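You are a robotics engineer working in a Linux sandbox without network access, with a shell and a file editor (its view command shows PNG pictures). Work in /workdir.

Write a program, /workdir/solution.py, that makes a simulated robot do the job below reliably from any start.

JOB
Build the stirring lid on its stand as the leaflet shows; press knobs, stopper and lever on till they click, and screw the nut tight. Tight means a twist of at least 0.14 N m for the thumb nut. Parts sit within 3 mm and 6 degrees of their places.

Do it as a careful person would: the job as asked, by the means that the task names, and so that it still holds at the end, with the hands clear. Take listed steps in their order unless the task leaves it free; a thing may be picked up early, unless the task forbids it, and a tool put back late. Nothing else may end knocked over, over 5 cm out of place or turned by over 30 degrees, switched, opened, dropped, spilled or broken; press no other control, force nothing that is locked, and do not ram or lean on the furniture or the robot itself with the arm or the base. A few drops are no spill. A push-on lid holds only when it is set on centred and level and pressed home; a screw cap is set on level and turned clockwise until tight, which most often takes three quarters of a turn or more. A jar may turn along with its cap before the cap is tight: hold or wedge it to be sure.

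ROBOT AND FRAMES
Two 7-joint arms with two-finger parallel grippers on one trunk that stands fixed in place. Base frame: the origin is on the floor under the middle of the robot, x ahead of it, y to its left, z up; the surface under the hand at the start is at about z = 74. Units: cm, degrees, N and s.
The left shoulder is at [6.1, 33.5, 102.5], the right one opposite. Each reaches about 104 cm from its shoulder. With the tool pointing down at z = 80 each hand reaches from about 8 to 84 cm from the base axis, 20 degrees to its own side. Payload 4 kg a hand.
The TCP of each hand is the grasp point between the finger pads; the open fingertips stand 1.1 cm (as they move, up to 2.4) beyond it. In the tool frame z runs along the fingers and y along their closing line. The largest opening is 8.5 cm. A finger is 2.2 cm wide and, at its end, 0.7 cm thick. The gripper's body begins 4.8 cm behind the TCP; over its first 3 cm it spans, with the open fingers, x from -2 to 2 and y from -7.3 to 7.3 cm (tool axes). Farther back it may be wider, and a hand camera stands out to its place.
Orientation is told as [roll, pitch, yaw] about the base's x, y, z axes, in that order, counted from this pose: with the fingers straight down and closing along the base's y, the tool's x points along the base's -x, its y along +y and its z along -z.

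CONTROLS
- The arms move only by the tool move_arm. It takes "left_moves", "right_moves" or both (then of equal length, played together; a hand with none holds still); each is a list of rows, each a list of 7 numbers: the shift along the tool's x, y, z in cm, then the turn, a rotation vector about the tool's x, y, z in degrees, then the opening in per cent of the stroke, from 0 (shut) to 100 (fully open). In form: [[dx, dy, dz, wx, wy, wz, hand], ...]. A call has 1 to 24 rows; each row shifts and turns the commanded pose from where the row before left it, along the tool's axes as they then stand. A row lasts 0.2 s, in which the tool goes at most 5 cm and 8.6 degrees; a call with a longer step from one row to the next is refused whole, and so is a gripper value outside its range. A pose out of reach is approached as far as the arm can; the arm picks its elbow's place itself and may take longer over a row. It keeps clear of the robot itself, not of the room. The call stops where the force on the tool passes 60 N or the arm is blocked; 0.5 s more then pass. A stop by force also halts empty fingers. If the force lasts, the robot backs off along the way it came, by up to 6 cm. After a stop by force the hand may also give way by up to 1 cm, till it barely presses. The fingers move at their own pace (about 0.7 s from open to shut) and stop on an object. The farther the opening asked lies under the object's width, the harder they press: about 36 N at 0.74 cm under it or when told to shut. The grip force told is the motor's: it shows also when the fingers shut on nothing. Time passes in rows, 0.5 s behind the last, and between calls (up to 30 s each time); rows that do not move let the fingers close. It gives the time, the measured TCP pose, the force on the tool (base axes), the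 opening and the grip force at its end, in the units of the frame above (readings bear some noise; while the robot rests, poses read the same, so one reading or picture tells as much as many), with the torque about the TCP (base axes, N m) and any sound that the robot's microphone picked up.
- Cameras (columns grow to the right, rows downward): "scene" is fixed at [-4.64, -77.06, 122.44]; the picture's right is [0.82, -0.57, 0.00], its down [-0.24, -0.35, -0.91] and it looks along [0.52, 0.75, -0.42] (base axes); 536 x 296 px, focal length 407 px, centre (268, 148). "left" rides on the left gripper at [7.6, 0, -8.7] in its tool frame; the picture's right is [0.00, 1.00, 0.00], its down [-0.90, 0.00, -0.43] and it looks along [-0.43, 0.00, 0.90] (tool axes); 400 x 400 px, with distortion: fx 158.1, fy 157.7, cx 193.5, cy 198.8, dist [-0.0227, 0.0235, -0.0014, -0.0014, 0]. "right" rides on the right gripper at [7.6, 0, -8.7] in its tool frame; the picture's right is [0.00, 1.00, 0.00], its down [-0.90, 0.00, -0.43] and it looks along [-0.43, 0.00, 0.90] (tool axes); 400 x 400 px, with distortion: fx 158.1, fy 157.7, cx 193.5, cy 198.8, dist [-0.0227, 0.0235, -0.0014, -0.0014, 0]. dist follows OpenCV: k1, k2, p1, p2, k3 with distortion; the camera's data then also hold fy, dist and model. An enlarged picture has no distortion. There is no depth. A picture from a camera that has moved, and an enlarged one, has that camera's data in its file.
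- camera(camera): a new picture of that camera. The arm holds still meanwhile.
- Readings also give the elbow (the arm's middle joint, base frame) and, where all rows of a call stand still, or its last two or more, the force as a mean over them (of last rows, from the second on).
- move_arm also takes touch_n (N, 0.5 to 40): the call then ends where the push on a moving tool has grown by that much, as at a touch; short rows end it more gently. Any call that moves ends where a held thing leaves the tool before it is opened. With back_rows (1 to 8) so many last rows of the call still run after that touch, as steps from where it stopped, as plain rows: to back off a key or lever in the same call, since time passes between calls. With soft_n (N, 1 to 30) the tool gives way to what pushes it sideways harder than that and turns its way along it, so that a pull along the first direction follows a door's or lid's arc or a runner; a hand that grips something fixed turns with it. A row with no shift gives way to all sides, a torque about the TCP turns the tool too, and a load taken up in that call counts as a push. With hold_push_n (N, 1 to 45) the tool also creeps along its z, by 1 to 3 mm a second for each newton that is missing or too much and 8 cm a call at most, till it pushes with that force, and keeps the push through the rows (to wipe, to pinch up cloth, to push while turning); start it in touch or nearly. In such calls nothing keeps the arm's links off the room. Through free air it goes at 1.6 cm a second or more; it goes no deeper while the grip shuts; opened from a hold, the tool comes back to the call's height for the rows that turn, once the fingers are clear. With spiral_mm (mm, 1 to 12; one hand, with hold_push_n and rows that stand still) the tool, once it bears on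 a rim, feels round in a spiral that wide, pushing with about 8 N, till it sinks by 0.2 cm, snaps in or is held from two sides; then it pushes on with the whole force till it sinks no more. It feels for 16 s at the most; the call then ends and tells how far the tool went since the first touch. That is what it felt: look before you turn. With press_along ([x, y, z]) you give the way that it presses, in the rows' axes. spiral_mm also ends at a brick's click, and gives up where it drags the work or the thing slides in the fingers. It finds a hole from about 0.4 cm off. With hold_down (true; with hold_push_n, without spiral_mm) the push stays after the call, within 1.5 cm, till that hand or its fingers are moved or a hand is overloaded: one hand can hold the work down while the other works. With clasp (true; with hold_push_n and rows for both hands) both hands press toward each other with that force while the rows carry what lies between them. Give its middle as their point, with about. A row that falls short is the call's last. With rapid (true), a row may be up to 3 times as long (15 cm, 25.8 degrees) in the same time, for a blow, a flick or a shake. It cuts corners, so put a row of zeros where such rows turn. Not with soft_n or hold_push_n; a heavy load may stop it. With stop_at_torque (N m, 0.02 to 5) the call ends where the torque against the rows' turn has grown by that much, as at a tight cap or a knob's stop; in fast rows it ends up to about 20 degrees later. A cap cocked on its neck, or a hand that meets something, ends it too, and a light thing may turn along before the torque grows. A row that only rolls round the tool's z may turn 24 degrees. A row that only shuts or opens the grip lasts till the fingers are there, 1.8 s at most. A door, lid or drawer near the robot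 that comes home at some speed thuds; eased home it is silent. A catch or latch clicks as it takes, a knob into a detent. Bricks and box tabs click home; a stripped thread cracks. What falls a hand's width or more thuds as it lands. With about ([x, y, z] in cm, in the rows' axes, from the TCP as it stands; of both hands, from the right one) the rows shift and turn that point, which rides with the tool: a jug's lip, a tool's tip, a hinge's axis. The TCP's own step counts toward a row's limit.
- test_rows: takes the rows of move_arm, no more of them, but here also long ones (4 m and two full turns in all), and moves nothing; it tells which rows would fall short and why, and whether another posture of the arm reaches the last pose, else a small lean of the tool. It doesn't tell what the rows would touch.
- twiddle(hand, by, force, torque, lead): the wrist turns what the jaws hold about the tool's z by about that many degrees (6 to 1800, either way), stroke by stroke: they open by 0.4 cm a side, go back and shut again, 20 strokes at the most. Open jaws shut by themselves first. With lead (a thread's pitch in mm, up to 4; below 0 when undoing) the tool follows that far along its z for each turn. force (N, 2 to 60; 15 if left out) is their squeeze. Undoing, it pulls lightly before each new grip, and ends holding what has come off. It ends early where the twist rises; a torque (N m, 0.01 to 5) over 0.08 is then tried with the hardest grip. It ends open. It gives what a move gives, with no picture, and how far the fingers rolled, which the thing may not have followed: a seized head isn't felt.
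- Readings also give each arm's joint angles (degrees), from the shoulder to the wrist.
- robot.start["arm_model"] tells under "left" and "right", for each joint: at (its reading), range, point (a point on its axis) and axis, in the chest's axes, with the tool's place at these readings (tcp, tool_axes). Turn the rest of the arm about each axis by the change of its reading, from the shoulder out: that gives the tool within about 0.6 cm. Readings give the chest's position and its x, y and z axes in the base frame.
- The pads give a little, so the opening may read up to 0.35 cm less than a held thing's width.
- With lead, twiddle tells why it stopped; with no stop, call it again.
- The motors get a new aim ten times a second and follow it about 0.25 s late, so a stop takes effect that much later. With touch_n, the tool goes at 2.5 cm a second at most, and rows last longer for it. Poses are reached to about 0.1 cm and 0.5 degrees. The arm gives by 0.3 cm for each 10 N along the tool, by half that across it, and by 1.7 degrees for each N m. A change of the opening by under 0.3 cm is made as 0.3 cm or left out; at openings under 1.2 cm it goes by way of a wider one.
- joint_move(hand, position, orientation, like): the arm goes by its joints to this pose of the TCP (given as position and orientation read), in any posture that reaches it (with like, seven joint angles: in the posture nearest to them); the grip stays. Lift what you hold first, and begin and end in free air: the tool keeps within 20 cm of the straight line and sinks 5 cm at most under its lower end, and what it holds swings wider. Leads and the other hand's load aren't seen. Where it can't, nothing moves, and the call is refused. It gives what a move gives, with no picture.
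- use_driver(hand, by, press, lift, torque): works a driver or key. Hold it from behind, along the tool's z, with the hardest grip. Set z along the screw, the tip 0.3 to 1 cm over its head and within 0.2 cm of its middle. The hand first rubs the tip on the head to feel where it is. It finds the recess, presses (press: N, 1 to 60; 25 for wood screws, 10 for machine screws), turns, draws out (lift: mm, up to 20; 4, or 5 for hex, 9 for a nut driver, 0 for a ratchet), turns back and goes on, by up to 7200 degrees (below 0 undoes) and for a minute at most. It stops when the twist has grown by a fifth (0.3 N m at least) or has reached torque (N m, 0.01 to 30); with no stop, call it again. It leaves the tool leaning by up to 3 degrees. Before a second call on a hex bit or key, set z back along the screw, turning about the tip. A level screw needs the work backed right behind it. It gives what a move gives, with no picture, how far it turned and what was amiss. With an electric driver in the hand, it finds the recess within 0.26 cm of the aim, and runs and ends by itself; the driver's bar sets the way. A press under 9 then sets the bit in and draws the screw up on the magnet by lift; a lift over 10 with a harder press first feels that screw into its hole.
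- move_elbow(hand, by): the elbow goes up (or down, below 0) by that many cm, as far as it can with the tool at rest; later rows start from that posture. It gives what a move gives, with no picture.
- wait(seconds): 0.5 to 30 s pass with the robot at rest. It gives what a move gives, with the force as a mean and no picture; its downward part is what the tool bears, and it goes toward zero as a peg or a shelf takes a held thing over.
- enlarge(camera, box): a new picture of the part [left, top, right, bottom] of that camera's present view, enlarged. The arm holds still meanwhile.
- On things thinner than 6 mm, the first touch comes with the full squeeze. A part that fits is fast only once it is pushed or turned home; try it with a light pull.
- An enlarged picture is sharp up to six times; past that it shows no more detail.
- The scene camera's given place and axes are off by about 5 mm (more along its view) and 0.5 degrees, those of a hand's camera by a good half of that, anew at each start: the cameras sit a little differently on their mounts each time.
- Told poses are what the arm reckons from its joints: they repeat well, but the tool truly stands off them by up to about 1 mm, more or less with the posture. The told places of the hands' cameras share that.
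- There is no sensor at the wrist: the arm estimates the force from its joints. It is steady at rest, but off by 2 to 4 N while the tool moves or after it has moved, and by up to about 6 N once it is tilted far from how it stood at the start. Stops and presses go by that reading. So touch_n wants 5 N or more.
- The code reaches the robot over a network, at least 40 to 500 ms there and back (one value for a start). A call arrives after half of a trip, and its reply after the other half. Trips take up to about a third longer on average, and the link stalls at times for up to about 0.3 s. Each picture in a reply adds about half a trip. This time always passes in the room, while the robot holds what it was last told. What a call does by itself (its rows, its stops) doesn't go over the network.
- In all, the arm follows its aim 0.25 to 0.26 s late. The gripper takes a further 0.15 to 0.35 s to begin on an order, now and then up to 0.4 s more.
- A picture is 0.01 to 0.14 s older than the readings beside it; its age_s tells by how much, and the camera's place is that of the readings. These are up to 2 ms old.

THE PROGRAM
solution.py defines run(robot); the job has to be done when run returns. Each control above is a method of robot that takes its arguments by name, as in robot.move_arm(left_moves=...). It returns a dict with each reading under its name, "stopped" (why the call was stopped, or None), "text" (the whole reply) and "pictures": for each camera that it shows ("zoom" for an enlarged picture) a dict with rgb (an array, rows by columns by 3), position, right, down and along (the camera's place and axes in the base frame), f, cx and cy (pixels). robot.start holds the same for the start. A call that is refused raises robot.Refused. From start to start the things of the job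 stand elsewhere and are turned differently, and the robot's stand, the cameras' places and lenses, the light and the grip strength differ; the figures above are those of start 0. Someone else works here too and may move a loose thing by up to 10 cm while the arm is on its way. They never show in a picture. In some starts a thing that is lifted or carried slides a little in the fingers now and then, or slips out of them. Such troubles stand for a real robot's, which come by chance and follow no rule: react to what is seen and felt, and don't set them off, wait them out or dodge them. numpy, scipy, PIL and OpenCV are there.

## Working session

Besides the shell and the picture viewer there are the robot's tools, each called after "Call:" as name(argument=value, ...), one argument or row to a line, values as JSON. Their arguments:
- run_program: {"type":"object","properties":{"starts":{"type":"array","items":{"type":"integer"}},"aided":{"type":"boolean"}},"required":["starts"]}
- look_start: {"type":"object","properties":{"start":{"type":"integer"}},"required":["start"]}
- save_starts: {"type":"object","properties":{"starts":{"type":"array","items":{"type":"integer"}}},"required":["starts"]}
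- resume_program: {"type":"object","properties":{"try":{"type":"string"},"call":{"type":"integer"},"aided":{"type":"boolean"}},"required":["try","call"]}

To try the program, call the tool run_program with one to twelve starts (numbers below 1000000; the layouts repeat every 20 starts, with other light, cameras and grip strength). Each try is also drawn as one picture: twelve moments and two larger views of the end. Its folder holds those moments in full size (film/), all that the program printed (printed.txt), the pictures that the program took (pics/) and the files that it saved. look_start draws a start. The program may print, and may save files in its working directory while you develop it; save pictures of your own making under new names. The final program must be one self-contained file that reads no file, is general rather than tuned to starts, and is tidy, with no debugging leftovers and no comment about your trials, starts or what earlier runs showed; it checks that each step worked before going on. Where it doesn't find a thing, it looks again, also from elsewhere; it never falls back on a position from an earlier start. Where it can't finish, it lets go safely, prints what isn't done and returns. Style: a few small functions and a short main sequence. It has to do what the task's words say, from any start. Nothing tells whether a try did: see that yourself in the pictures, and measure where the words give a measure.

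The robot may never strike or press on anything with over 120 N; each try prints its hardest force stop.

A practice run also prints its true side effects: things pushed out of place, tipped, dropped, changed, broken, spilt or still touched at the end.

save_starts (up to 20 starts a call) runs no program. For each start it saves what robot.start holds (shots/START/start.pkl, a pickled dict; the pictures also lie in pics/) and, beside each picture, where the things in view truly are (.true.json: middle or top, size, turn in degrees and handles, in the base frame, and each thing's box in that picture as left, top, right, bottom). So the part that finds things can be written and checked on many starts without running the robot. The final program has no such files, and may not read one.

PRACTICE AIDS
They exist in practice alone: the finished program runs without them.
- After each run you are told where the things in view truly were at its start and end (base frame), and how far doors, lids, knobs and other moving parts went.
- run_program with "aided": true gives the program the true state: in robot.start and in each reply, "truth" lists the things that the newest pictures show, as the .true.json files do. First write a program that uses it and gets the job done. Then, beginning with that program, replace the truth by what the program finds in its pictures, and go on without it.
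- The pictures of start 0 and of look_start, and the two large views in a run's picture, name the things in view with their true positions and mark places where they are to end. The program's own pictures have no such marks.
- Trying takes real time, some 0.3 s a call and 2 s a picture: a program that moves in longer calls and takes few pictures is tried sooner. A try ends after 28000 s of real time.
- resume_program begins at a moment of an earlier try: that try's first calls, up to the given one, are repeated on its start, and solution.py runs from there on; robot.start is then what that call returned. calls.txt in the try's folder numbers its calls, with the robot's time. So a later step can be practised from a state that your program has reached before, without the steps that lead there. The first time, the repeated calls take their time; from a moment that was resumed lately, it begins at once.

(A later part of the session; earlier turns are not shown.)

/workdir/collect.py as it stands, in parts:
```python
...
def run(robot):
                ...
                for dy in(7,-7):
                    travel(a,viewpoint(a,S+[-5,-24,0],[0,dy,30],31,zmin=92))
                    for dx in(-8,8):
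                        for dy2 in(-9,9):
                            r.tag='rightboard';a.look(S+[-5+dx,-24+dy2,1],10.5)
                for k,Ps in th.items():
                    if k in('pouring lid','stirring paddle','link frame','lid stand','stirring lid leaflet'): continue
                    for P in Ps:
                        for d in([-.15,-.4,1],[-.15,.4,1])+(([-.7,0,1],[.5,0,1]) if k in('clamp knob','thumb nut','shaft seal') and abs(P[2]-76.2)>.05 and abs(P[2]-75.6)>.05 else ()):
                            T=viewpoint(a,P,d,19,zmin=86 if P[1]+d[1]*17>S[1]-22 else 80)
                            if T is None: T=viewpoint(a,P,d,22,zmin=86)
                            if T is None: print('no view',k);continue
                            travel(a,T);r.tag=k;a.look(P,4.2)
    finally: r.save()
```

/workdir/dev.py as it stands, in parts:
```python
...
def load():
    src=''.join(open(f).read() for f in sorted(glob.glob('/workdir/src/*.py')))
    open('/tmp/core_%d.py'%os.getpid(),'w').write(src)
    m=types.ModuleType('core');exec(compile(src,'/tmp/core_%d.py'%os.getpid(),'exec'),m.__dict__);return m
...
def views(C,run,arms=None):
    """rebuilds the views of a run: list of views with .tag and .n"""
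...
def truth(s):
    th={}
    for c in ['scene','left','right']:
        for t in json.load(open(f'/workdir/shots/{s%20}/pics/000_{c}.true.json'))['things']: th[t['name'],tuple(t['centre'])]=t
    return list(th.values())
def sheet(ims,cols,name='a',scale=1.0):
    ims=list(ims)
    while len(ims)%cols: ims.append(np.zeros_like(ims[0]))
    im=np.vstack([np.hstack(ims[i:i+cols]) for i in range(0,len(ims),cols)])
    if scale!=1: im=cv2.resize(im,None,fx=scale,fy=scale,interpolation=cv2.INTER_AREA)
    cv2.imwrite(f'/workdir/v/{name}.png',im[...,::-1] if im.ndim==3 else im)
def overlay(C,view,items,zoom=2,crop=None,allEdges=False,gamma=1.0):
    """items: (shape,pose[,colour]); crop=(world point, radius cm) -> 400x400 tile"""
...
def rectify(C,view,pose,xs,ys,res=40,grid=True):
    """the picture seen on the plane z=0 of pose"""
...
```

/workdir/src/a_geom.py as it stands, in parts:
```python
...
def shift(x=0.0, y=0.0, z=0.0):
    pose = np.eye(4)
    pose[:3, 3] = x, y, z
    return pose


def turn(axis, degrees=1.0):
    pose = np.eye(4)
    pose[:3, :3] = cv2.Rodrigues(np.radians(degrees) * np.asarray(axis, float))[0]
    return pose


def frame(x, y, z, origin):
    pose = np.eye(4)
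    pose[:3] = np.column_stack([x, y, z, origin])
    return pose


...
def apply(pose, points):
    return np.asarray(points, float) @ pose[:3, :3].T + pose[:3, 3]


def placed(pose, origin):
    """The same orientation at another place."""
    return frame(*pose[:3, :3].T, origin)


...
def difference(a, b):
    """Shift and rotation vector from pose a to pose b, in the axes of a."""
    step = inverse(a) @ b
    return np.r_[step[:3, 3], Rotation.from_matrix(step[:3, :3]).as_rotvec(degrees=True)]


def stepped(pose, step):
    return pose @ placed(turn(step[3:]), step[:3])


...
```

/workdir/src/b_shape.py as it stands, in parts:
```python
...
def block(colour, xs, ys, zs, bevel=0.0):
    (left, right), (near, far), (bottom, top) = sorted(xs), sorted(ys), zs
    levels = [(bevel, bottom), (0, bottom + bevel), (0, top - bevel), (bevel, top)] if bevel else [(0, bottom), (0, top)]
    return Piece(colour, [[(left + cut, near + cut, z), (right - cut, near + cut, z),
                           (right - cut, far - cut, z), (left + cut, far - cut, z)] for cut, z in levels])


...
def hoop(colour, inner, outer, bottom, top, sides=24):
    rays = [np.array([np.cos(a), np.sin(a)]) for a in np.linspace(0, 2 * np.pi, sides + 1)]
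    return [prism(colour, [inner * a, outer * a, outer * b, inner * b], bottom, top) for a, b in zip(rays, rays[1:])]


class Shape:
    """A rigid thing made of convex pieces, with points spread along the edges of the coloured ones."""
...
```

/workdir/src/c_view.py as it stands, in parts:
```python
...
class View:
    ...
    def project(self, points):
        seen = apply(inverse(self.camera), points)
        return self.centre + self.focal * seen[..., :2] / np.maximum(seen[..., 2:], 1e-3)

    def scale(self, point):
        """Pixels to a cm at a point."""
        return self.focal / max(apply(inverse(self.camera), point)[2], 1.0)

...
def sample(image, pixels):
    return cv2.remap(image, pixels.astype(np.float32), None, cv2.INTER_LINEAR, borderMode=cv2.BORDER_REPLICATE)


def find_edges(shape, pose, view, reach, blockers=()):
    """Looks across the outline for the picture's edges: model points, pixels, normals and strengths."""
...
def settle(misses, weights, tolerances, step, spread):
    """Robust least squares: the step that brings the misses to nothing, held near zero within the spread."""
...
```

View /workdir/v/a.png

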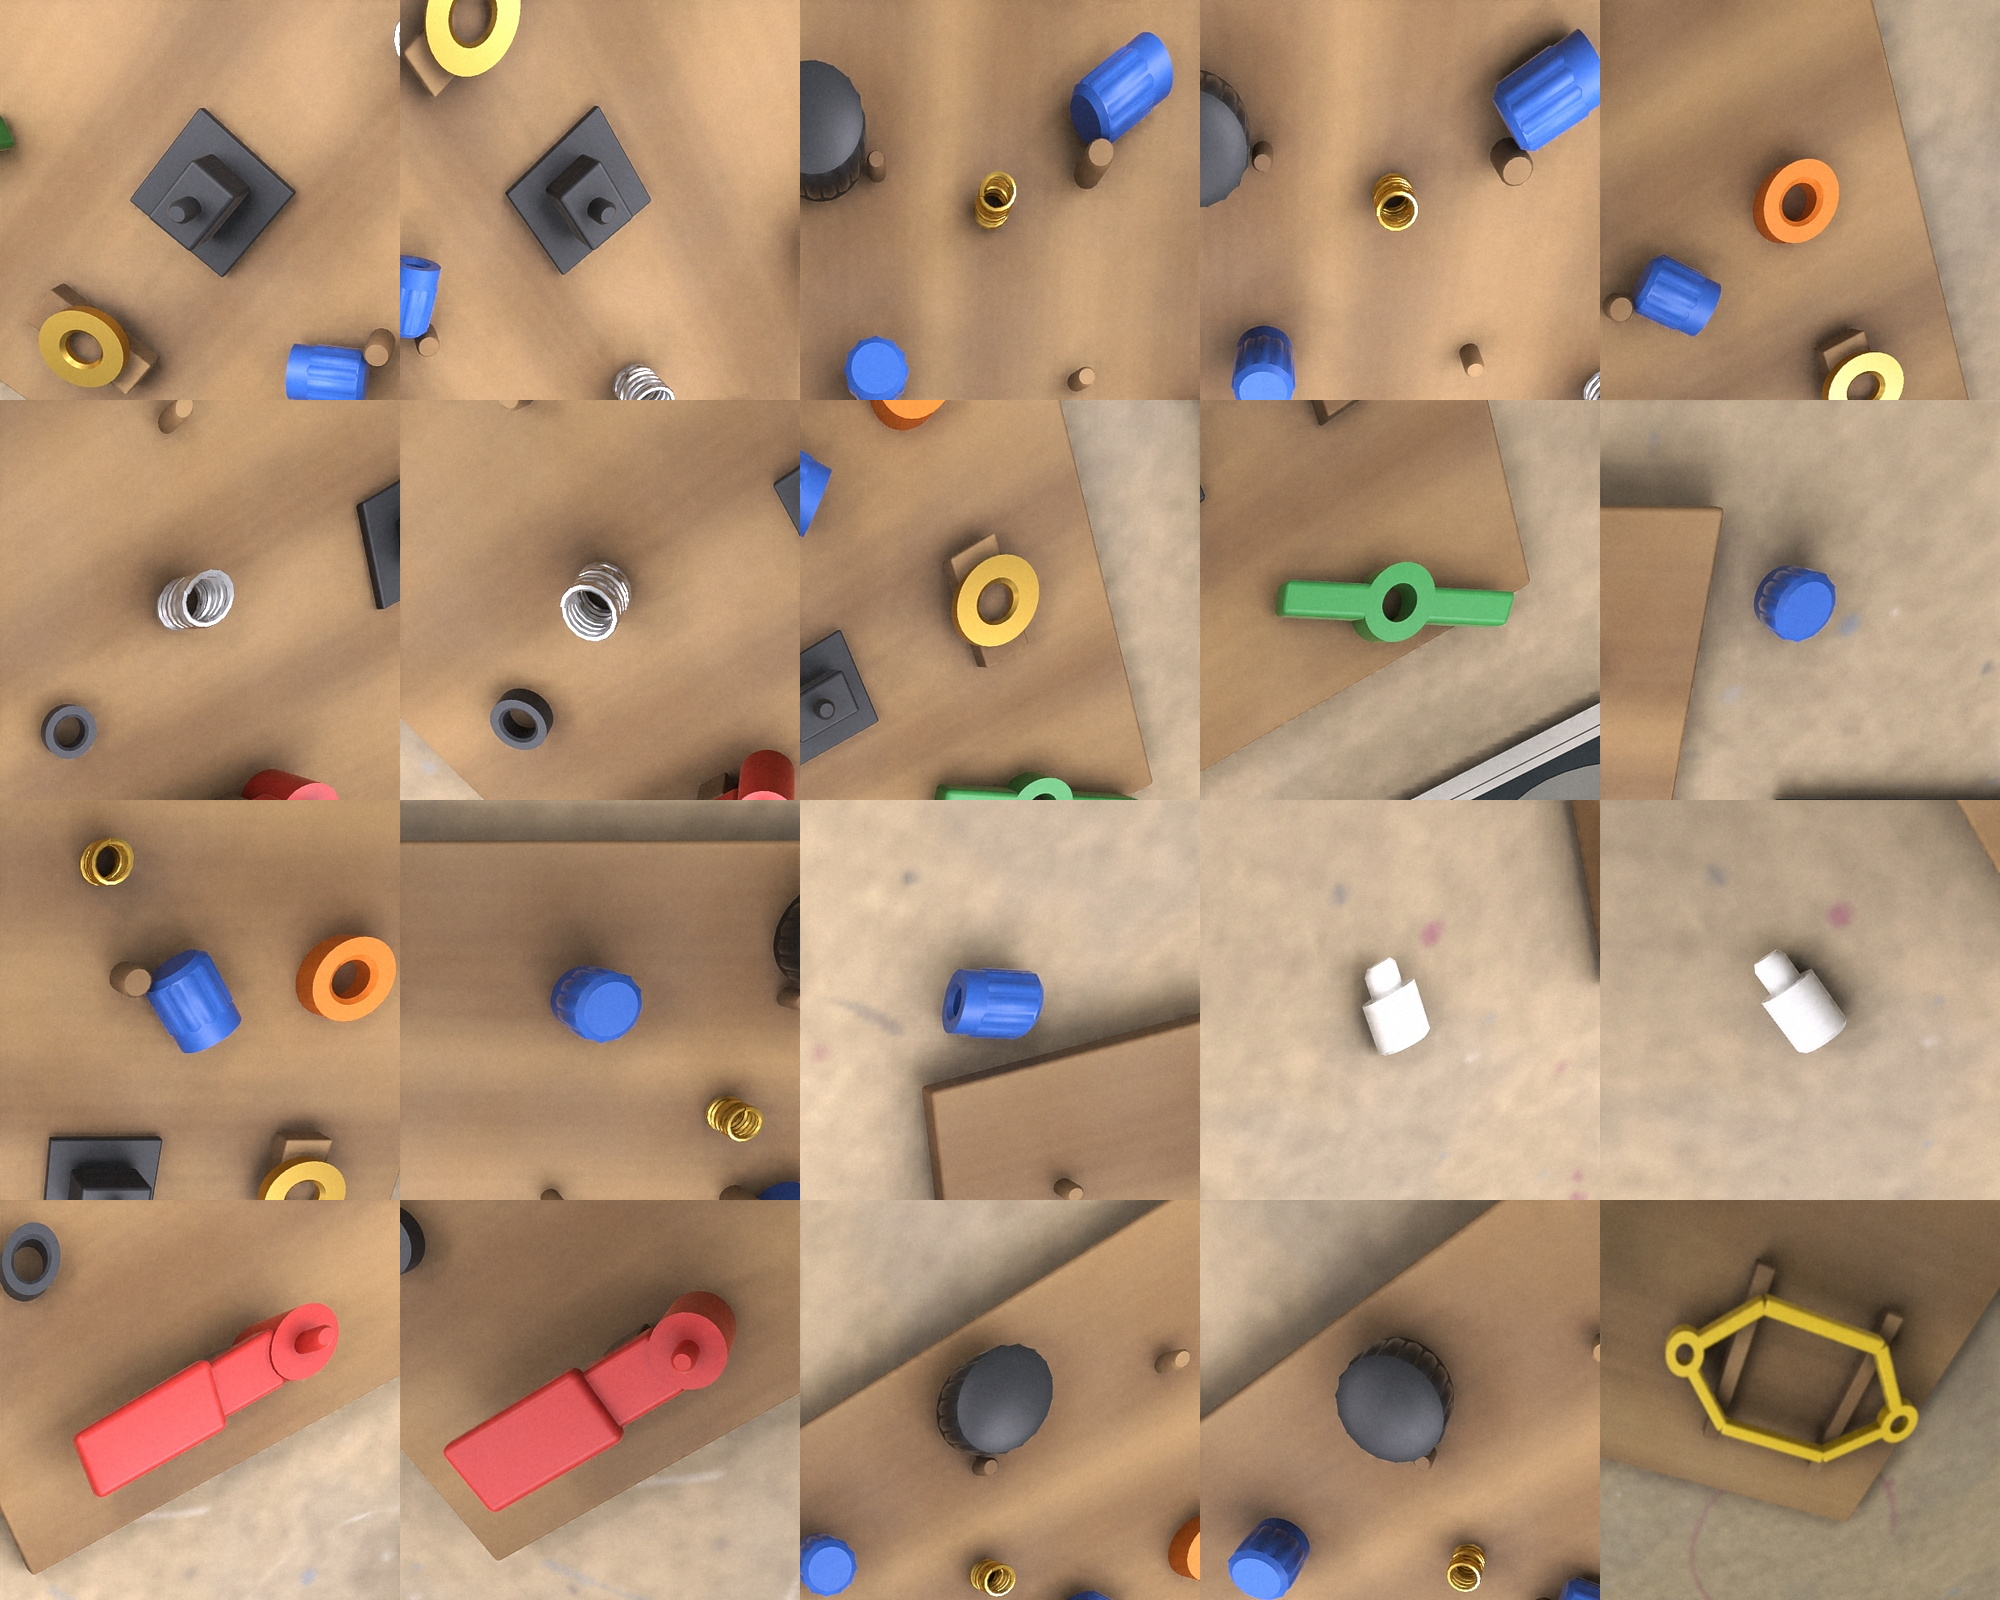

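```bash
cd /workdir && python3 - <<'E'
import dev,collections,numpy as np,pickle,cv2
C=dev.load()
ims=[]
want={4:['thumb nut','shaft seal'],7:['thumb nut','vent stopper'],13:['thumb nut','shaft seal'],14:['shaft seal','thumb lever'],2:['clamp knob'],16:['thumb lever']}
for s,ks in want.items():
    V,arms=dev.views(C,f'runs/009_start{s}')
    for k in ks:
        vs=[v for v in V if v.tag==k]
        if k=='clamp knob':
            ts=[t for t in dev.truth(s) if t['name']==k and t['tilt']>150]
            vs=[v for v in vs if np.linalg.norm(v.project(np.array(ts[0]['centre']))-200)<40]
        print(s,k,len(vs),[(t['centre'],t['yaw'],t['tilt']) for t in dev.truth(s) if t['name']==k])
        for v in (vs[0],vs[-1]) if not (s==7 and k=='thumb nut') else vs[:4]:
            im=v.rgb if k=='thumb lever' else cv2.resize(v.rgb[80:320,80:320],(400,400),interpolation=cv2.INTER_CUBIC)
            im=im.copy();cv2.putText(im,f'{s}',(5,25),0,.9,(255,0,255),2);ims.append(im)
dev.sheet(ims,6,'a',.75)
E
```

```text
4 thumb nut 3 [([28.4, -24.8, 74.8], 80.0, 180)]
4 shaft seal 3 [([34.0, -33.5, 74.4], 14.0, 180)]
7 thumb nut 4 [([30.7, -26.5, 75.2], -89.0, 90)]
7 vent stopper 2 [([47.4, -28.3, 76.3], -90.0, 0)]
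13 thumb nut 4 [([36.8, -20.9, 75.4], -107.0, 46)]
13 shaft seal 4 [([37.1, -7.1, 75.0], -91.0, 47)]
14 shaft seal 3 [([29.8, -27.0, 74.9], 176.0, 90)]
14 thumb lever 2 [([47.2, -18.9, 76.1], 174.0, 90)]
2 clamp knob 4 [([46.7, 6.5, 75.0], -27.0, 180), ([41.4, -2.9, 76.2], -90.0, 0), ([41.7, -11.4, 75.9], -3.0, 90), ([35.5, -14.1, 74.7], -139.0, 87)]
16 thumb lever 2 [([48.2, -18.0, 76.1], -33.0, 90)]
```

View /workdir/v/a.png

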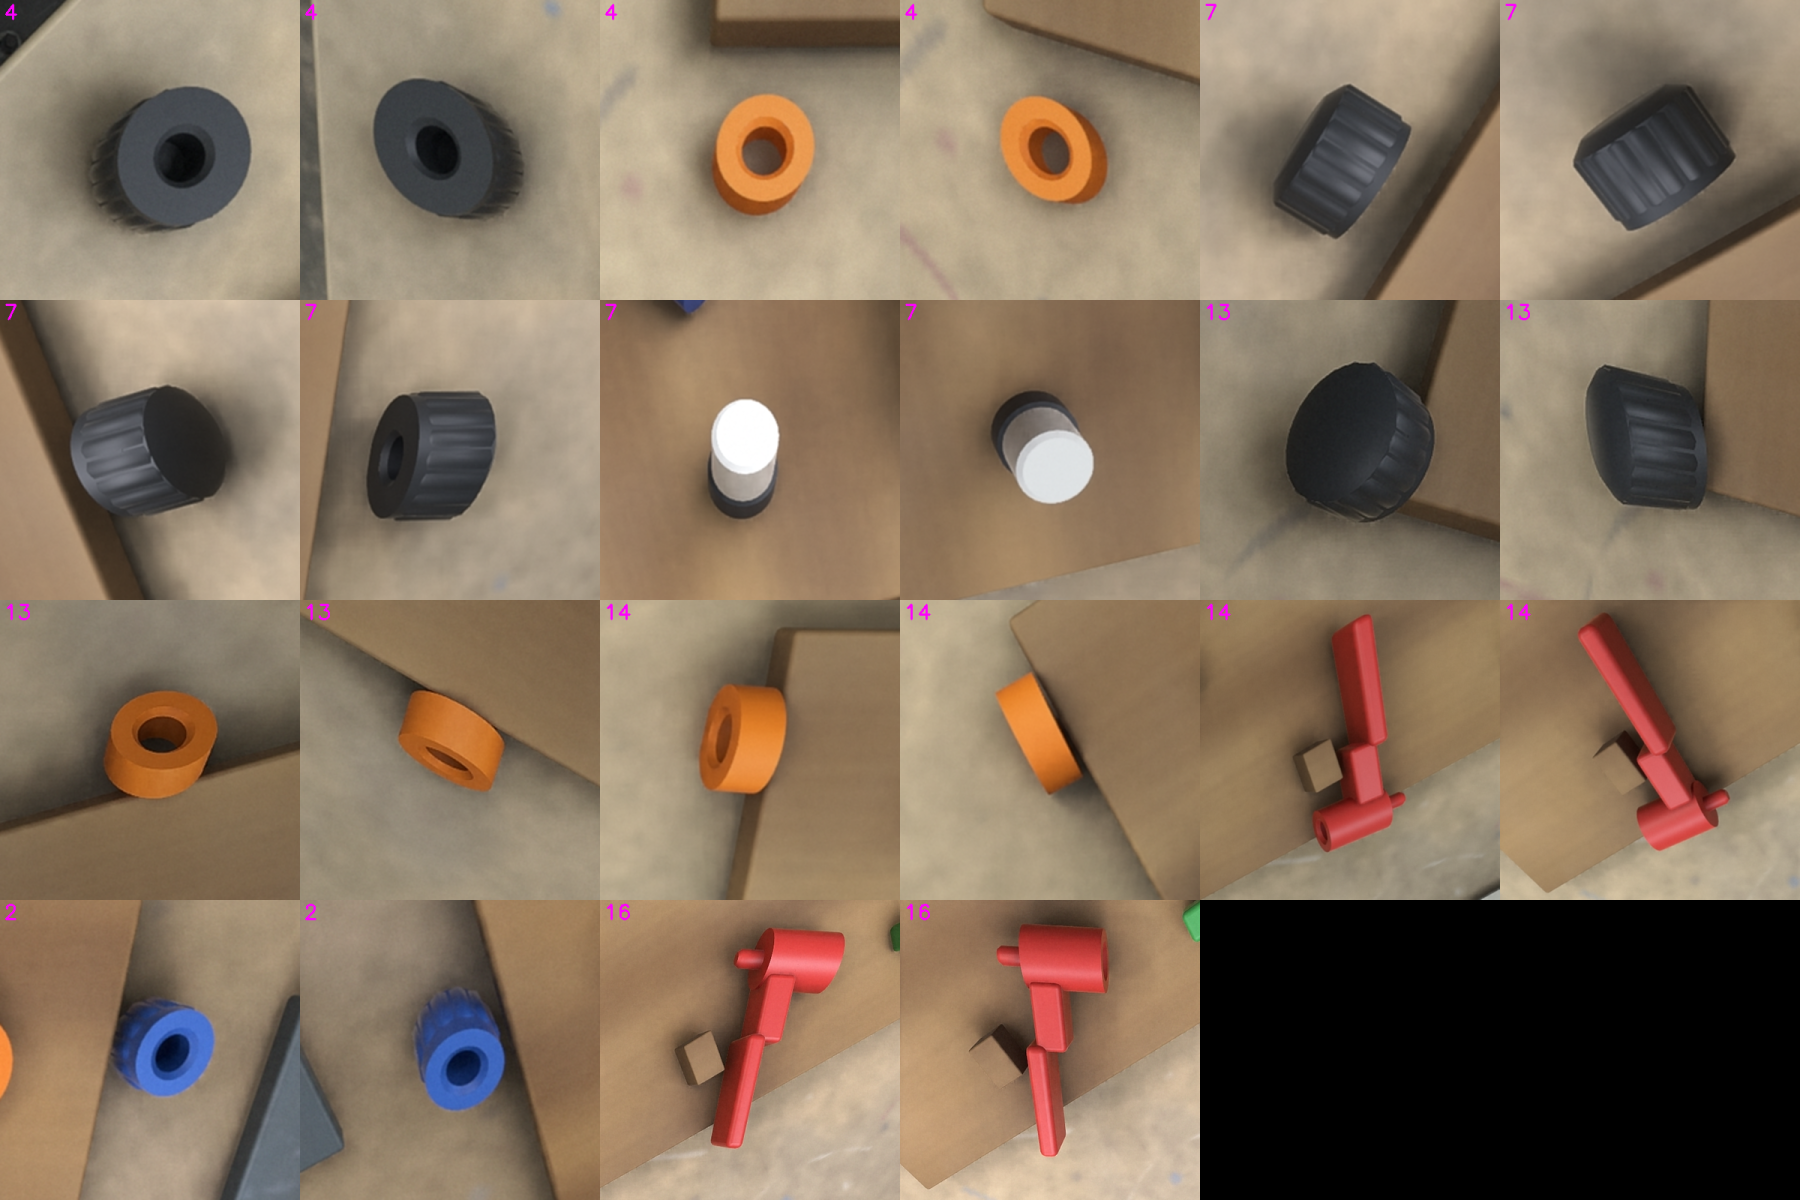

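```bash
cd /workdir && cat > t1.py <<'E'
import dev,numpy as np,cv2,pickle,glob
C=dev.load()
np.set_printoptions(precision=2,suppress=True,linewidth=170)
def chroma(px):
    l=np.log(px+6.);return np.stack([l[...,0]-l[...,1],l[...,2]-l[...,1],l.mean(-1)],-1)
for run in ['008_start0']+[f'009_start{s}' for s in(1,2,4,7,11,13,14,16)]:
    s=int(run.split('start')[1]);V,arms=dev.views(C,'runs/'+run)
    th={t['name']:np.array(t['centre']) for t in dev.truth(s)};w=th['thrust washer'];S=np.array([w[0]+.5,w[1]+17,74])
    for side in('left','right'):
        out=[]
        a=np.linspace(0,6.28,60);ring=S+np.c_[5.35*np.cos(a),5.35*np.sin(a),0*a+7.7]
        plate=S+np.array([[x,y,.8] for x in(-6,6) for y in(-9,-8,6)]);tab=S+np.array([[x,y,0] for x in(-9,-10,8) for y in range(-9,7,2)])
        for P in(ring,plate,tab):
            px=np.vstack([chroma(C.sample(v.smooth,v.project(P)[None])[0]) for v in V if v.tag=='stand' and v.arm.side==side])
            out.append(np.median(px[px[:,2]<5.5],0))
        v=[v for v in V if v.tag=='over' and v.arm.side==side][0];c=chroma(v.smooth).reshape(-1,3)
        br=c[(c[:,2]>np.percentile(c[:,2],90))&(c[:,2]<5.5)]
        print(s,side[0],*out,'over',np.median(c,0),'bright',np.median(br,0), 'tab-ring',(out[2]-out[0])[:2])
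E
python3 t1.py
```

```text
0 l [-0.03  0.03  5.02] [-0.1   0.08  4.84] [ 0.1  -0.17  5.1 ] over [ 0.08 -0.13  4.99] bright [ 0.   -0.02  5.41] tab-ring [ 0.13 -0.2 ]
0 r [-0.01  0.03  5.19] [-0.09  0.1   4.91] [ 0.11 -0.16  5.15] over [ 0.11 -0.12  5.06] bright [ 0.03 -0.01  5.4 ] tab-ring [ 0.12 -0.19]
1 l [-0.02  0.02  5.15] [-0.09  0.08  4.78] [ 0.11 -0.17  5.  ] over [ 0.09 -0.1   4.86] bright [ 0.01 -0.02  5.34] tab-ring [ 0.12 -0.2 ]
1 r [-0.08  0.08  5.16] [-0.16  0.14  4.85] [ 0.04 -0.11  5.08] over [ 0.03 -0.05  5.02] bright [ 0.04 -0.09  5.4 ] tab-ring [ 0.13 -0.19]
2 l [-0.04  0.02  5.21] [-0.11  0.08  4.92] [ 0.08 -0.17  5.15] over [ 0.07 -0.11  5.01] bright [ 0.   -0.03  5.42] tab-ring [ 0.12 -0.19]
2 r [-0.    0.01  5.13] [-0.08  0.07  4.74] [ 0.12 -0.18  5.  ] over [ 0.11 -0.14  5.03] bright [ 0.12 -0.17  5.37] tab-ring [ 0.12 -0.19]
4 l [-0.03  0.01  4.85] [-0.11  0.06  4.79] [ 0.09 -0.18  5.04] over [ 0.08 -0.15  4.87] bright [ 0.   -0.04  5.31] tab-ring [ 0.13 -0.2 ]
4 r [-0.05  0.04  5.12] [-0.13  0.09  4.83] [ 0.07 -0.16  5.06] over [ 0.07 -0.13  5.  ] bright [-0.02 -0.02  5.34] tab-ring [ 0.13 -0.2 ]
7 l [-0.03  0.04  5.14] [-0.11  0.1   4.77] [ 0.1  -0.15  4.99] over [ 0.08 -0.11  4.87] bright [0.   0.   5.31] tab-ring [ 0.12 -0.19]
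7 r [-0.03  0.04  5.06] [-0.11  0.1   4.77] [ 0.09 -0.16  5.03] over [ 0.08 -0.11  5.03] bright [-0.    0.    5.37] tab-ring [ 0.12 -0.19]
11 l [-0.02  0.03  5.11] [-0.09  0.08  4.94] [ 0.11 -0.16  5.15] over [ 0.09 -0.1   4.96] bright [ 0.02 -0.02  5.42] tab-ring [ 0.13 -0.2 ]
11 r [-0.02  0.02  5.2 ] [-0.1   0.08  4.83] [ 0.11 -0.18  5.13] over [ 0.09 -0.13  5.04] bright [ 0.09 -0.16  5.42] tab-ring [ 0.13 -0.19]
13 l [-0.02  0.04  5.02] [-0.09  0.1   4.76] [ 0.11 -0.15  4.98] over [ 0.09 -0.09  4.74] bright [ 0.01 -0.    5.23] tab-ring [ 0.12 -0.2 ]
13 r [-0.05  0.03  5.08] [-0.14  0.1   4.61] [ 0.07 -0.16  4.84] over [ 0.06 -0.12  4.8 ] bright [ 0.06 -0.14  5.15] tab-ring [ 0.12 -0.19]
14 l [-0.06  0.05  4.98] [-0.14  0.11  4.68] [ 0.07 -0.15  4.95] over [ 0.06 -0.13  4.92] bright [-0.02 -0.    5.38] tab-ring [ 0.13 -0.2 ]
14 r [-0.05  0.03  5.01] [-0.13  0.08  4.75] [ 0.07 -0.18  5.02] over [ 0.07 -0.15  5.09] bright [-0.02 -0.02  5.38] tab-ring [ 0.13 -0.21]
16 l [-0.01  0.05  5.26] [-0.09  0.11  4.99] [ 0.12 -0.13  5.21] over [ 0.11 -0.12  5.17] bright [0.01 0.   5.49] tab-ring [ 0.13 -0.19]
16 r [-0.02  0.03  5.19] [-0.1   0.09  4.84] [ 0.1  -0.15  5.1 ] over [ 0.1  -0.14  5.17] bright [ 0.01 -0.02  5.39] tab-ring [ 0.12 -0.19]
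```

```bash
cd /workdir && python3 - <<'E'
import dev,numpy as np,cv2
C=dev.load()
ims=[]
for run in ['008_start0']+[f'009_start{s}' for s in(2,7,13)]:
    V,arms=dev.views(C,'runs/'+run)
    ims+=[V[0].rgb]+[v.rgb for v in V if v.arm.side=='right' and v.tag in('over','finger')]
dev.sheet(ims,4,'a',.8)
E
```

```text
(no output)
```

View /workdir/v/a.png

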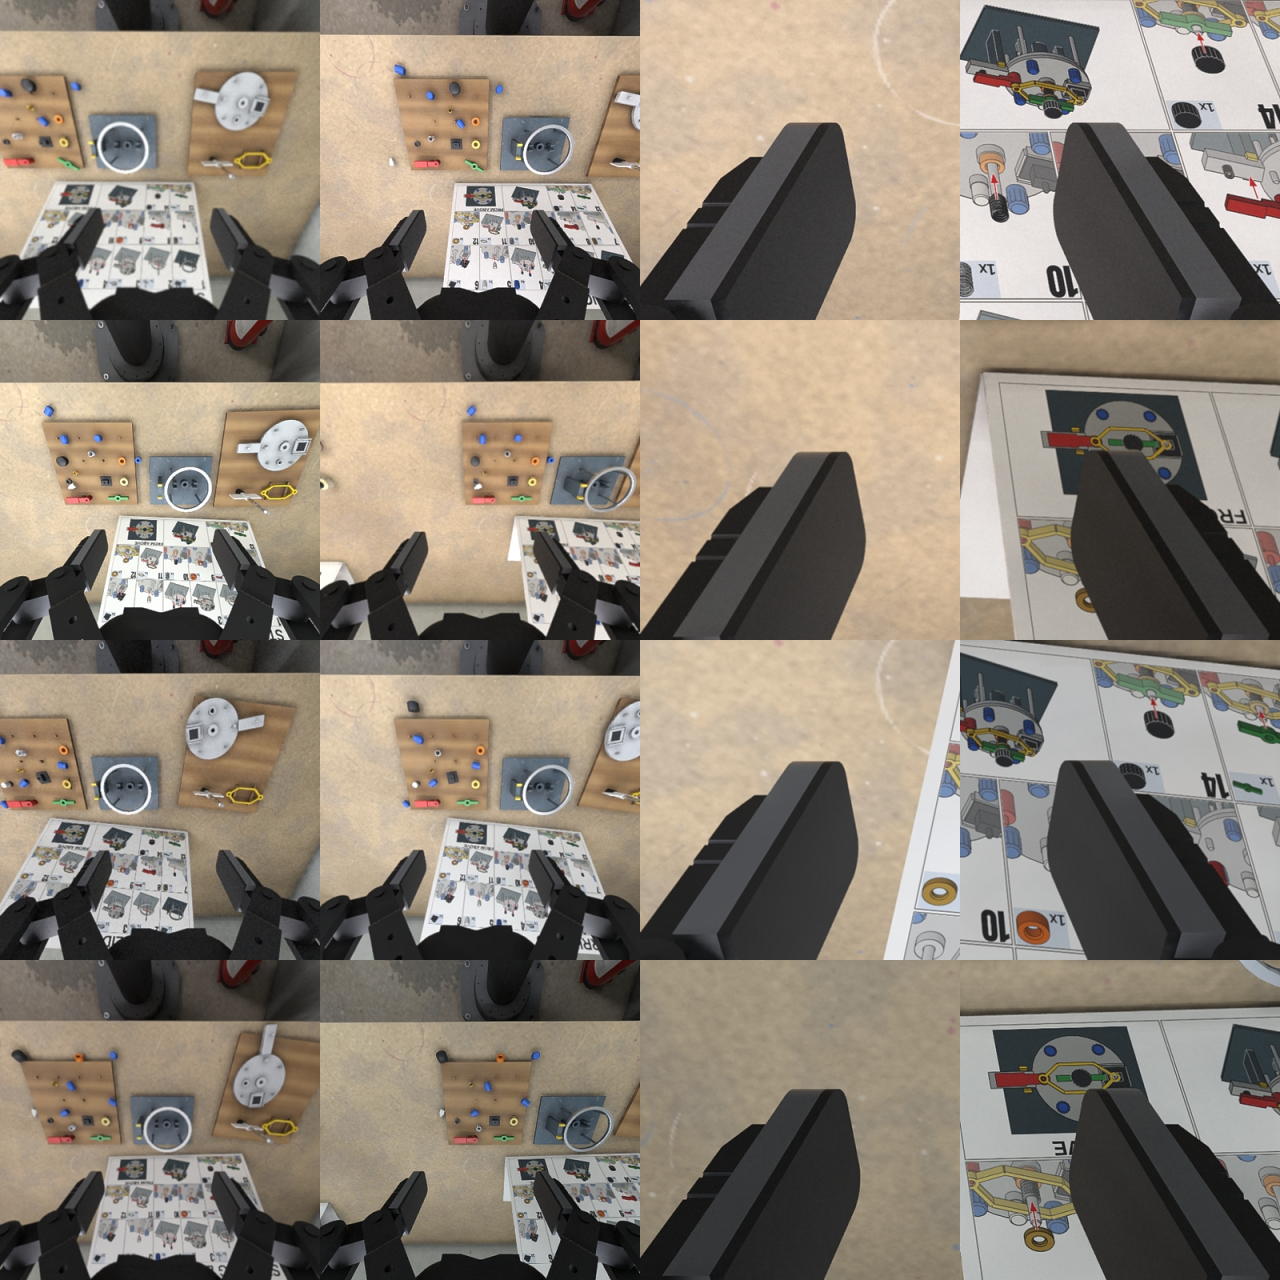

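```bash
cd /workdir && cat >> dev.py <<'E'
def bundle(C,make,p0,instances,arms=(),spans=(.4,.25,.15,.08,.06),psig=.3,spacing=.15,verbose=True):
    """make(p)->pieces; instances: [pose,views,spread]; refines p, poses and the arms' mounts"""
    p=np.array(p0,float);n=len(p);ni=len(instances)
    x=np.r_[p,np.zeros(6*ni),np.concatenate([C.difference(np.eye(4),a.mount) for a in arms]) if arms else []]
    x0=np.r_[p,np.zeros(6*ni+6*len(arms))]
    sig=np.r_[np.full(n,1.)*psig,np.concatenate([i[2] for i in instances]),np.tile([.25,.25,.4,.3,.3,.3],len(arms))]
    base=[i[0].copy() for i in instances]
    def state(x):
        for k,a in enumerate(arms): a.mount=C.stepped(np.eye(4),x[n+6*ni+6*k:][:6])
        return [C.stepped(C.placed(np.eye(4),b[:3,3]),x[n+6*k:][:6])@C.placed(b,[0,0,0]) for k,b in enumerate(base)]
    from scipy.spatial import cKDTree
    for span in spans:
        pieces=make(x[:n]);S=C.Shape(pieces,spacing)
        counts=np.maximum(np.round(np.linalg.norm(np.vstack([q.edges for q in pieces])[:,1],axis=1)/spacing),1).astype(int)*(np.repeat(S.colours,[len(q.edges) for q in pieces])!='')
        al=np.concatenate([(np.arange(c)+.5)/max(c,1) for c in counts]);ei=np.repeat(np.arange(len(counts)),counts)
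        def pts(p):
            e=np.vstack([q.edges for q in make(p)])[ei];return e[:,0]+al[:,None]*e[:,1]
        P0=S.points;dP=np.array([(pts(x[:n]+.01*w)-P0)/.01 for w in np.eye(n)]).reshape(n,len(P0),3);pl=x[:n].copy();tree=cKDTree(P0)
        poses=state(x);obs=[]
        for k,i in enumerate(instances):
            for v in i[1]:
                q,pix,nor,st=C.find_edges(S,poses[k],v,span,i[3](v) if len(i)>3 else ())
                if len(q): obs.append((k,v,tree.query(q)[1],pix,nor,st*min(1,60/len(q)),np.full(len(q),max(.6*span*v.scale(poses[k][:3,3]),1))))
        def res(x):
            poses=state(x);P=P0+np.tensordot(x[:n]-pl,dP,1)
            return np.concatenate([((v.project(C.apply(poses[k],P[i]))-pix)*nor).sum(1) for k,v,i,pix,nor,_,_ in obs])
        w=np.concatenate([o[5] for o in obs]);tol=np.concatenate([o[6] for o in obs])
        x=x0+C.settle(lambda s:res(x0+s),w,tol,x-x0,sig)
    r=res(x)
    for i,T in zip(instances,state(x)): i[0]=T
    if verbose: print('inliers %.2f rms %.2f'%(np.average(abs(r)<1.5*tol,weights=w),np.sqrt(np.average(np.minimum(r*r,4),weights=w))),'p',np.round(x[:n],3).tolist())
    return x[:n]
RUNS={0:'008_start0',**{s:f'009_start{s}' for s in(1,2,4,7,11,13,14,16)}}
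def getrun(C,s):
    V,arms=views(C,'/workdir/runs/'+RUNS[s])
    if os.path.exists('/workdir/mounts.pkl'):
        M=pickle.load(open('/workdir/mounts.pkl','rb'))
        for k,a in arms.items():
            if (s,k) in M: a.mount,a.balance=M[s,k]
    return V,arms
E
cat > t1.py <<'E'
import dev,numpy as np,cv2,pickle,glob
C=dev.load()
np.set_printoptions(precision=2,suppress=True,linewidth=170)
def stand(p):
    return C.hoop('white',p[0],p[1],p[2]-.02,p[2])+[C.block('slate',(p[3],p[3]+17),(-7,7),(0,p[4]),.06),C.block('',(6.4,7.6),(-2,2),(0,8.9))]
M={}
for s in dev.RUNS:
    V,arms=dev.views(C,'runs/'+dev.RUNS[s])
    th={t['name']:np.array(t['centre']) for t in dev.truth(s)};w=th['thrust washer']
    for side,a in arms.items():
        T=C.shift(w[0]+.5,w[1]+17,74)@C.turn(C.Z,-90)
        vs=[v for v in V if v.tag=='stand' and v.arm.side==side]
        I=[[T,vs,(1,1,1,.01,.01,5)]]
        print(s,side,end=' ')
        p=dev.bundle(C,stand,[5.0,5.7,7.7,-7,.8],I,[a],spans=(.6,.4,.25,.15,.1),spacing=.5)
        print('      ',C.difference(T,I[0][0]),C.difference(np.eye(4),a.mount))
        if s==0 and side=='right': dev.sheet([dev.overlay(C,v,[(C.Shape(stand(p),.5),I[0][0])],zoom=1) for v in vs],3,scale=1.3)
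E
python3 t1.py
```

```text
0 left inliers 0.91 rms 0.83 p [5.024, 5.75, 7.774, -7.199, 0.68]
       [ 0.29  0.07  0.24 -0.    0.    0.01] [ 0.15  0.17  0.3  -0.13  0.16 -0.07]
0 right inliers 0.92 rms 0.81 p [5.016, 5.741, 7.845, -7.228, 0.683]
       [ 0.27  0.02  0.25  0.    0.   -0.06] [ 0.05  0.07 -0.08  0.13  0.27 -0.09]
1 left inliers 0.91 rms 0.83 p [5.005, 5.735, 7.897, -7.243, 0.686]
       [ 0.23  0.04  0.28  0.    0.   -0.01] [-0.14 -0.02 -0.05  0.01  0.08  0.14]
1 right inliers 0.90 rms 0.80 p [5.021, 5.745, 7.941, -7.277, 0.839]
       [ 0.23  0.08  0.18 -0.    0.   -0.07] [-0.07 -0.11 -0.05  0.17 -0.09 -0.02]
2 left inliers 0.91 rms 0.80 p [5.01, 5.739, 7.856, -7.247, 0.635]
       [ 0.32 -0.03  0.28  0.    0.   -0.07] [-0.01  0.12  0.03  0.   -0.05  0.14]
2 right inliers 0.87 rms 0.85 p [5.041, 5.783, 7.521, -7.222, 0.391]
       [ 0.35 -0.09  0.96  0.    0.    0.16] [-0.06  0.12 -0.35 -0.21 -0.22  0.01]
4 left inliers 0.91 rms 0.85 p [5.014, 5.728, 7.823, -7.169, 0.651]
       [ 0.23 -0.02  0.25 -0.    0.    0.05] [ 0.41 -0.01 -0.2  -0.16  0.21  0.13]
4 right inliers 0.92 rms 0.85 p [5.031, 5.752, 7.898, -7.253, 0.74]
       [ 0.25  0.02  0.2   0.    0.   -0.02] [-0.08 -0.1   0.19  0.23 -0.36 -0.16]
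7 left inliers 0.88 rms 0.87 p [5.009, 5.749, 7.91, -7.274, 0.735]
       [ 0.29  0.01  0.24 -0.    0.    0.09] [-0.29  0.04 -0.04 -0.04 -0.09  0.03]
7 right inliers 0.92 rms 0.82 p [5.032, 5.756, 7.536, -7.251, 0.347]
       [0.28 0.05 0.47 0.   0.   0.04] [ 0.15  0.05 -0.29 -0.06  0.01  0.04]
11 left inliers 0.93 rms 0.83 p [5.02, 5.747, 7.777, -7.2, 0.645]
       [ 0.3   0.05  0.32 -0.    0.    0.03] [ 0.16  0.2   0.09 -0.04  0.01 -0.19]
11 right inliers 0.89 rms 0.83 p [5.061, 5.808, 7.545, -7.213, 0.475]
       [ 0.22  0.04  0.86  0.    0.   -0.1 ] [ 0.34  0.16 -0.33 -0.04 -0.02 -0.08]
13 left inliers 0.91 rms 0.82 p [5.019, 5.75, 7.899, -7.253, 0.712]
       [ 0.3   0.03  0.3   0.    0.   -0.02] [ 0.13  0.03  0.23 -0.2  -0.03 -0.07]
13 right inliers 0.89 rms 0.83 p [5.028, 5.749, 7.874, -7.284, 0.772]
       [ 0.35 -0.08  0.21 -0.    0.    0.1 ] [-0.06 -0.01  0.18 -0.24 -0.13 -0.08]
14 left inliers 0.85 rms 0.90 p [4.989, 5.726, 7.957, -7.314, 0.763]
       [ 0.26 -0.02  0.25 -0.    0.   -0.  ] [-0.17 -0.19  0.19 -0.08 -0.37 -0.18]
14 right inliers 0.88 rms 0.84 p [5.016, 5.749, 7.428, -7.261, 0.2]
       [ 0.3   0.01  0.98 -0.    0.   -0.06] [ 0.15  0.24 -0.09 -0.25 -0.08 -0.06]
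16 left inliers 0.92 rms 0.81 p [5.021, 5.755, 7.828, -7.242, 0.674]
       [0.33 0.05 0.33 0.   0.   0.04] [-0.28 -0.11 -0.06  0.05 -0.06 -0.18]
16 right inliers 0.90 rms 0.84 p [5.023, 5.75, 7.83, -7.246, 0.675]
       [0.29 0.04 0.16 0.   0.   0.07] [-0.38  0.07  0.23  0.17 -0.03 -0.14]
```

View /workdir/v/a.png

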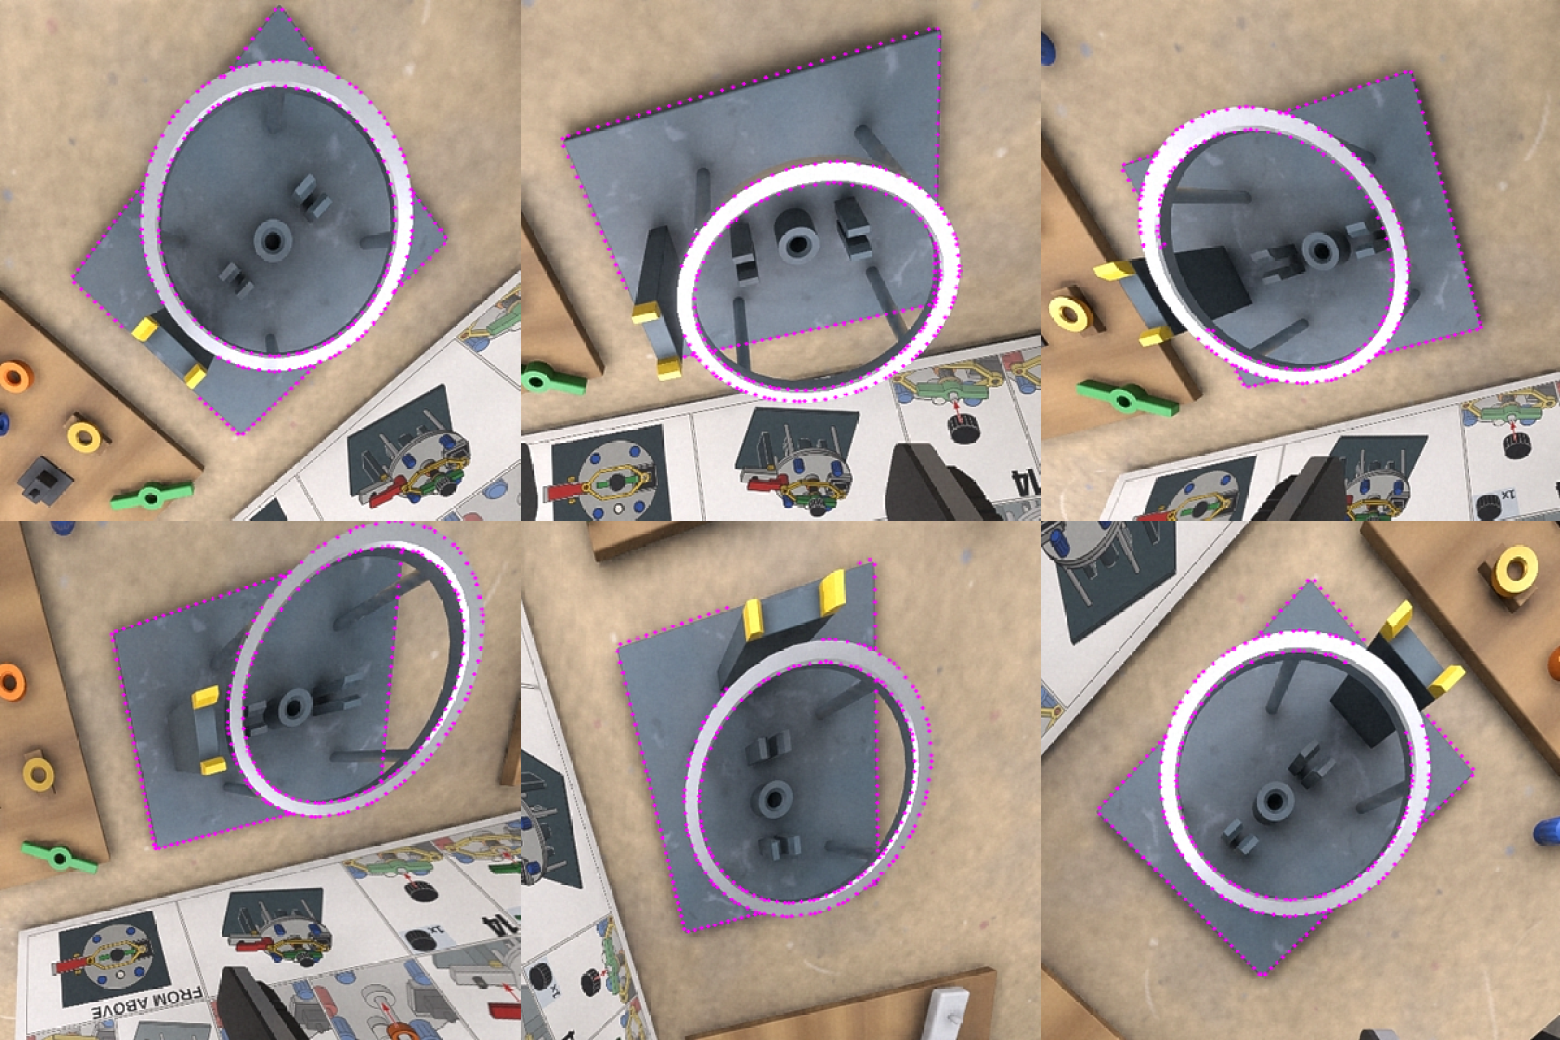

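```bash
cd /workdir && cat > t1.py <<'E'
import dev,numpy as np,cv2,pickle,glob
C=dev.load()
np.set_printoptions(precision=2,suppress=True,linewidth=170)
def stand(p):
    return C.hoop('white',p[0],p[1],p[2]-.02,p[2])+[C.block('slate',(-7.25,9.75),(-7,7),(p[3],1.0),.06),C.block('',(6.4,7.6),(-2,2),(0,8.9))]
M={}
for s in dev.RUNS:
    V,arms=dev.views(C,'runs/'+dev.RUNS[s])
    th={t['name']:np.array(t['centre']) for t in dev.truth(s)};w=th['thrust washer']
    for side,a in arms.items():
        T=C.shift(w[0]+.5,w[1]+16.72,74)@C.turn(C.Z,-90)
        vs=[v for v in V if v.tag=='stand' and v.arm.side==side]
        plate=C.apply(T,[[x,y,1] for x in(-6,8.8) for y in(-6,-5,5,6)])
        px=np.vstack([C.sample(v.smooth,v.project(plate)[None])[0] for v in vs]);px=np.median(px/px[:,1:2],0)
        a.balance=np.array([.92,1,1.065])/px
        I=[[T,vs,(1,1,.01,.01,.01,5)]]
        print(s,side,end=' ')
        p=dev.bundle(C,stand,[5.0,5.75,8.16,.2],I,[a],spans=(.4,.25,.15,.1),spacing=.5)
        print('      ',C.difference(T,I[0][0]),C.difference(np.eye(4),a.mount),a.balance)
        M[s,side]=a.mount,a.balance
pickle.dump(M,open('mounts.pkl','wb'))
ims=[]
for s in (0,7):
  V,arms=dev.getrun(C,s)
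  for v,y in zip([v for v in V if v.tag=='finger' and v.arm.side=='right'],(-1,1)):
    ims.append((255*(dev.rectify(C,v,v.tool@C.frame(C.X,C.Z,-C.Y,[0,y*v.width/2,0]),(-2,2),(-3,2),100)/255)**.6).astype('u1'))
dev.sheet(ims,4)
E
python3 t1.py
```

```text
0 left inliers 0.90 rms 0.87 p [5.026, 5.758, 8.11, 0.215]
       [ 0.    0.06 -0.   -0.    0.    0.  ] [ 0.18  0.21  0.19 -0.15  0.09 -0.1 ] [1.02 1.   0.98]
0 right inliers 0.91 rms 0.82 p [5.025, 5.749, 8.199, 0.151]
       [-0.01  0.02 -0.    0.    0.   -0.05] [ 0.05  0.15 -0.19  0.25  0.25 -0.07] [1.   1.   0.96]
1 left inliers 0.91 rms 0.83 p [5.009, 5.737, 8.23, 0.196]
       [-0.06  0.04  0.    0.    0.    0.02] [-0.12  0.   -0.1   0.01  0.03  0.14] [1.02 1.   0.97]
1 right inliers 0.93 rms 0.76 p [5.008, 5.741, 8.191, 0.133]
       [-0.04  0.05  0.    0.    0.    0.09] [-0.06 -0.06 -0.1   0.27 -0.16 -0.11] [1.09 1.   0.92]
2 left inliers 0.90 rms 0.82 p [5.01, 5.741, 8.209, 0.304]
       [ 0.03 -0.04 -0.    0.    0.   -0.04] [-0.03  0.16 -0.04  0.02  0.    0.14] [1.04 1.   0.97]
2 right inliers 0.88 rms 0.84 p [5.017, 5.748, 8.227, 0.152]
       [ 0.1  -0.05  0.   -0.    0.    0.18] [-0.08  0.03  0.01 -0.1  -0.13  0.01] [1.   1.   0.99]
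4 left inliers 0.87 rms 0.88 p [5.018, 5.74, 8.248, 0.183]
       [-0.07 -0.03 -0.    0.    0.    0.1 ] [ 0.43  0.09 -0.39 -0.12  0.15  0.1 ] [1.03 1.   0.99]
4 right inliers 0.92 rms 0.85 p [5.03, 5.754, 8.159, 0.152]
       [-0.04  0.01 -0.    0.    0.    0.01] [-0.1  -0.08  0.13  0.24 -0.34 -0.14] [1.06 1.   0.97]
7 left inliers 0.88 rms 0.87 p [5.013, 5.75, 8.23, 0.197]
       [ 0.01  0.01 -0.    0.    0.    0.1 ] [-0.31  0.09 -0.11  0.03 -0.06  0.08] [1.03 1.   0.96]
7 right inliers 0.92 rms 0.82 p [5.051, 5.766, 8.134, 0.743]
       [-0.02  0.04 -0.    0.    0.    0.  ] [ 0.14  0.1  -0.46 -0.08  0.03  0.09] [1.03 1.   0.96]
11 left inliers 0.93 rms 0.81 p [5.028, 5.755, 8.211, 0.265]
       [ 0.    0.05 -0.   -0.    0.    0.07] [ 0.19  0.28 -0.03  0.02 -0.05 -0.21] [1.01 1.   0.97]
11 right inliers 0.95 rms 0.74 p [5.04, 5.767, 8.162, 0.109]
       [-0.    0.07  0.    0.    0.   -0.02] [ 0.31  0.1   0.05  0.08  0.08 -0.13] [1.02 1.   0.98]
13 left inliers 0.90 rms 0.83 p [5.017, 5.749, 8.198, 0.284]
       [ 0.02  0.04  0.    0.    0.   -0.  ] [ 0.14  0.03  0.24 -0.19 -0.03 -0.08] [1.02 1.   0.96]
13 right inliers 0.89 rms 0.81 p [5.03, 5.753, 8.184, 0.16]
       [ 0.07 -0.11  0.   -0.    0.    0.2 ] [-0.07  0.06  0.08 -0.15 -0.15 -0.15] [1.07 1.   0.95]
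14 left inliers 0.87 rms 0.89 p [4.997, 5.731, 8.27, 0.224]
       [-0.03 -0.02 -0.   -0.    0.   -0.02] [-0.17 -0.13  0.13 -0.   -0.39 -0.15] [1.06 1.   0.95]
14 right inliers 0.87 rms 0.87 p [5.004, 5.737, 8.258, 0.206]
       [ 0.02  0.01  0.   -0.    0.   -0.06] [ 0.16  0.17  0.07 -0.23 -0.09 -0.11] [1.06 1.   0.98]
16 left inliers 0.92 rms 0.80 p [5.023, 5.758, 8.205, 0.259]
       [ 0.05  0.05 -0.    0.    0.    0.07] [-0.29 -0.04 -0.09  0.2  -0.04 -0.16] [1.01 1.   0.95]
16 right inliers 0.90 rms 0.85 p [5.033, 5.756, 8.139, 0.163]
       [ 0.02  0.03 -0.    0.    0.    0.11] [-0.4   0.13  0.06  0.13 -0.01 -0.1 ] [1.02 1.   0.97]
```

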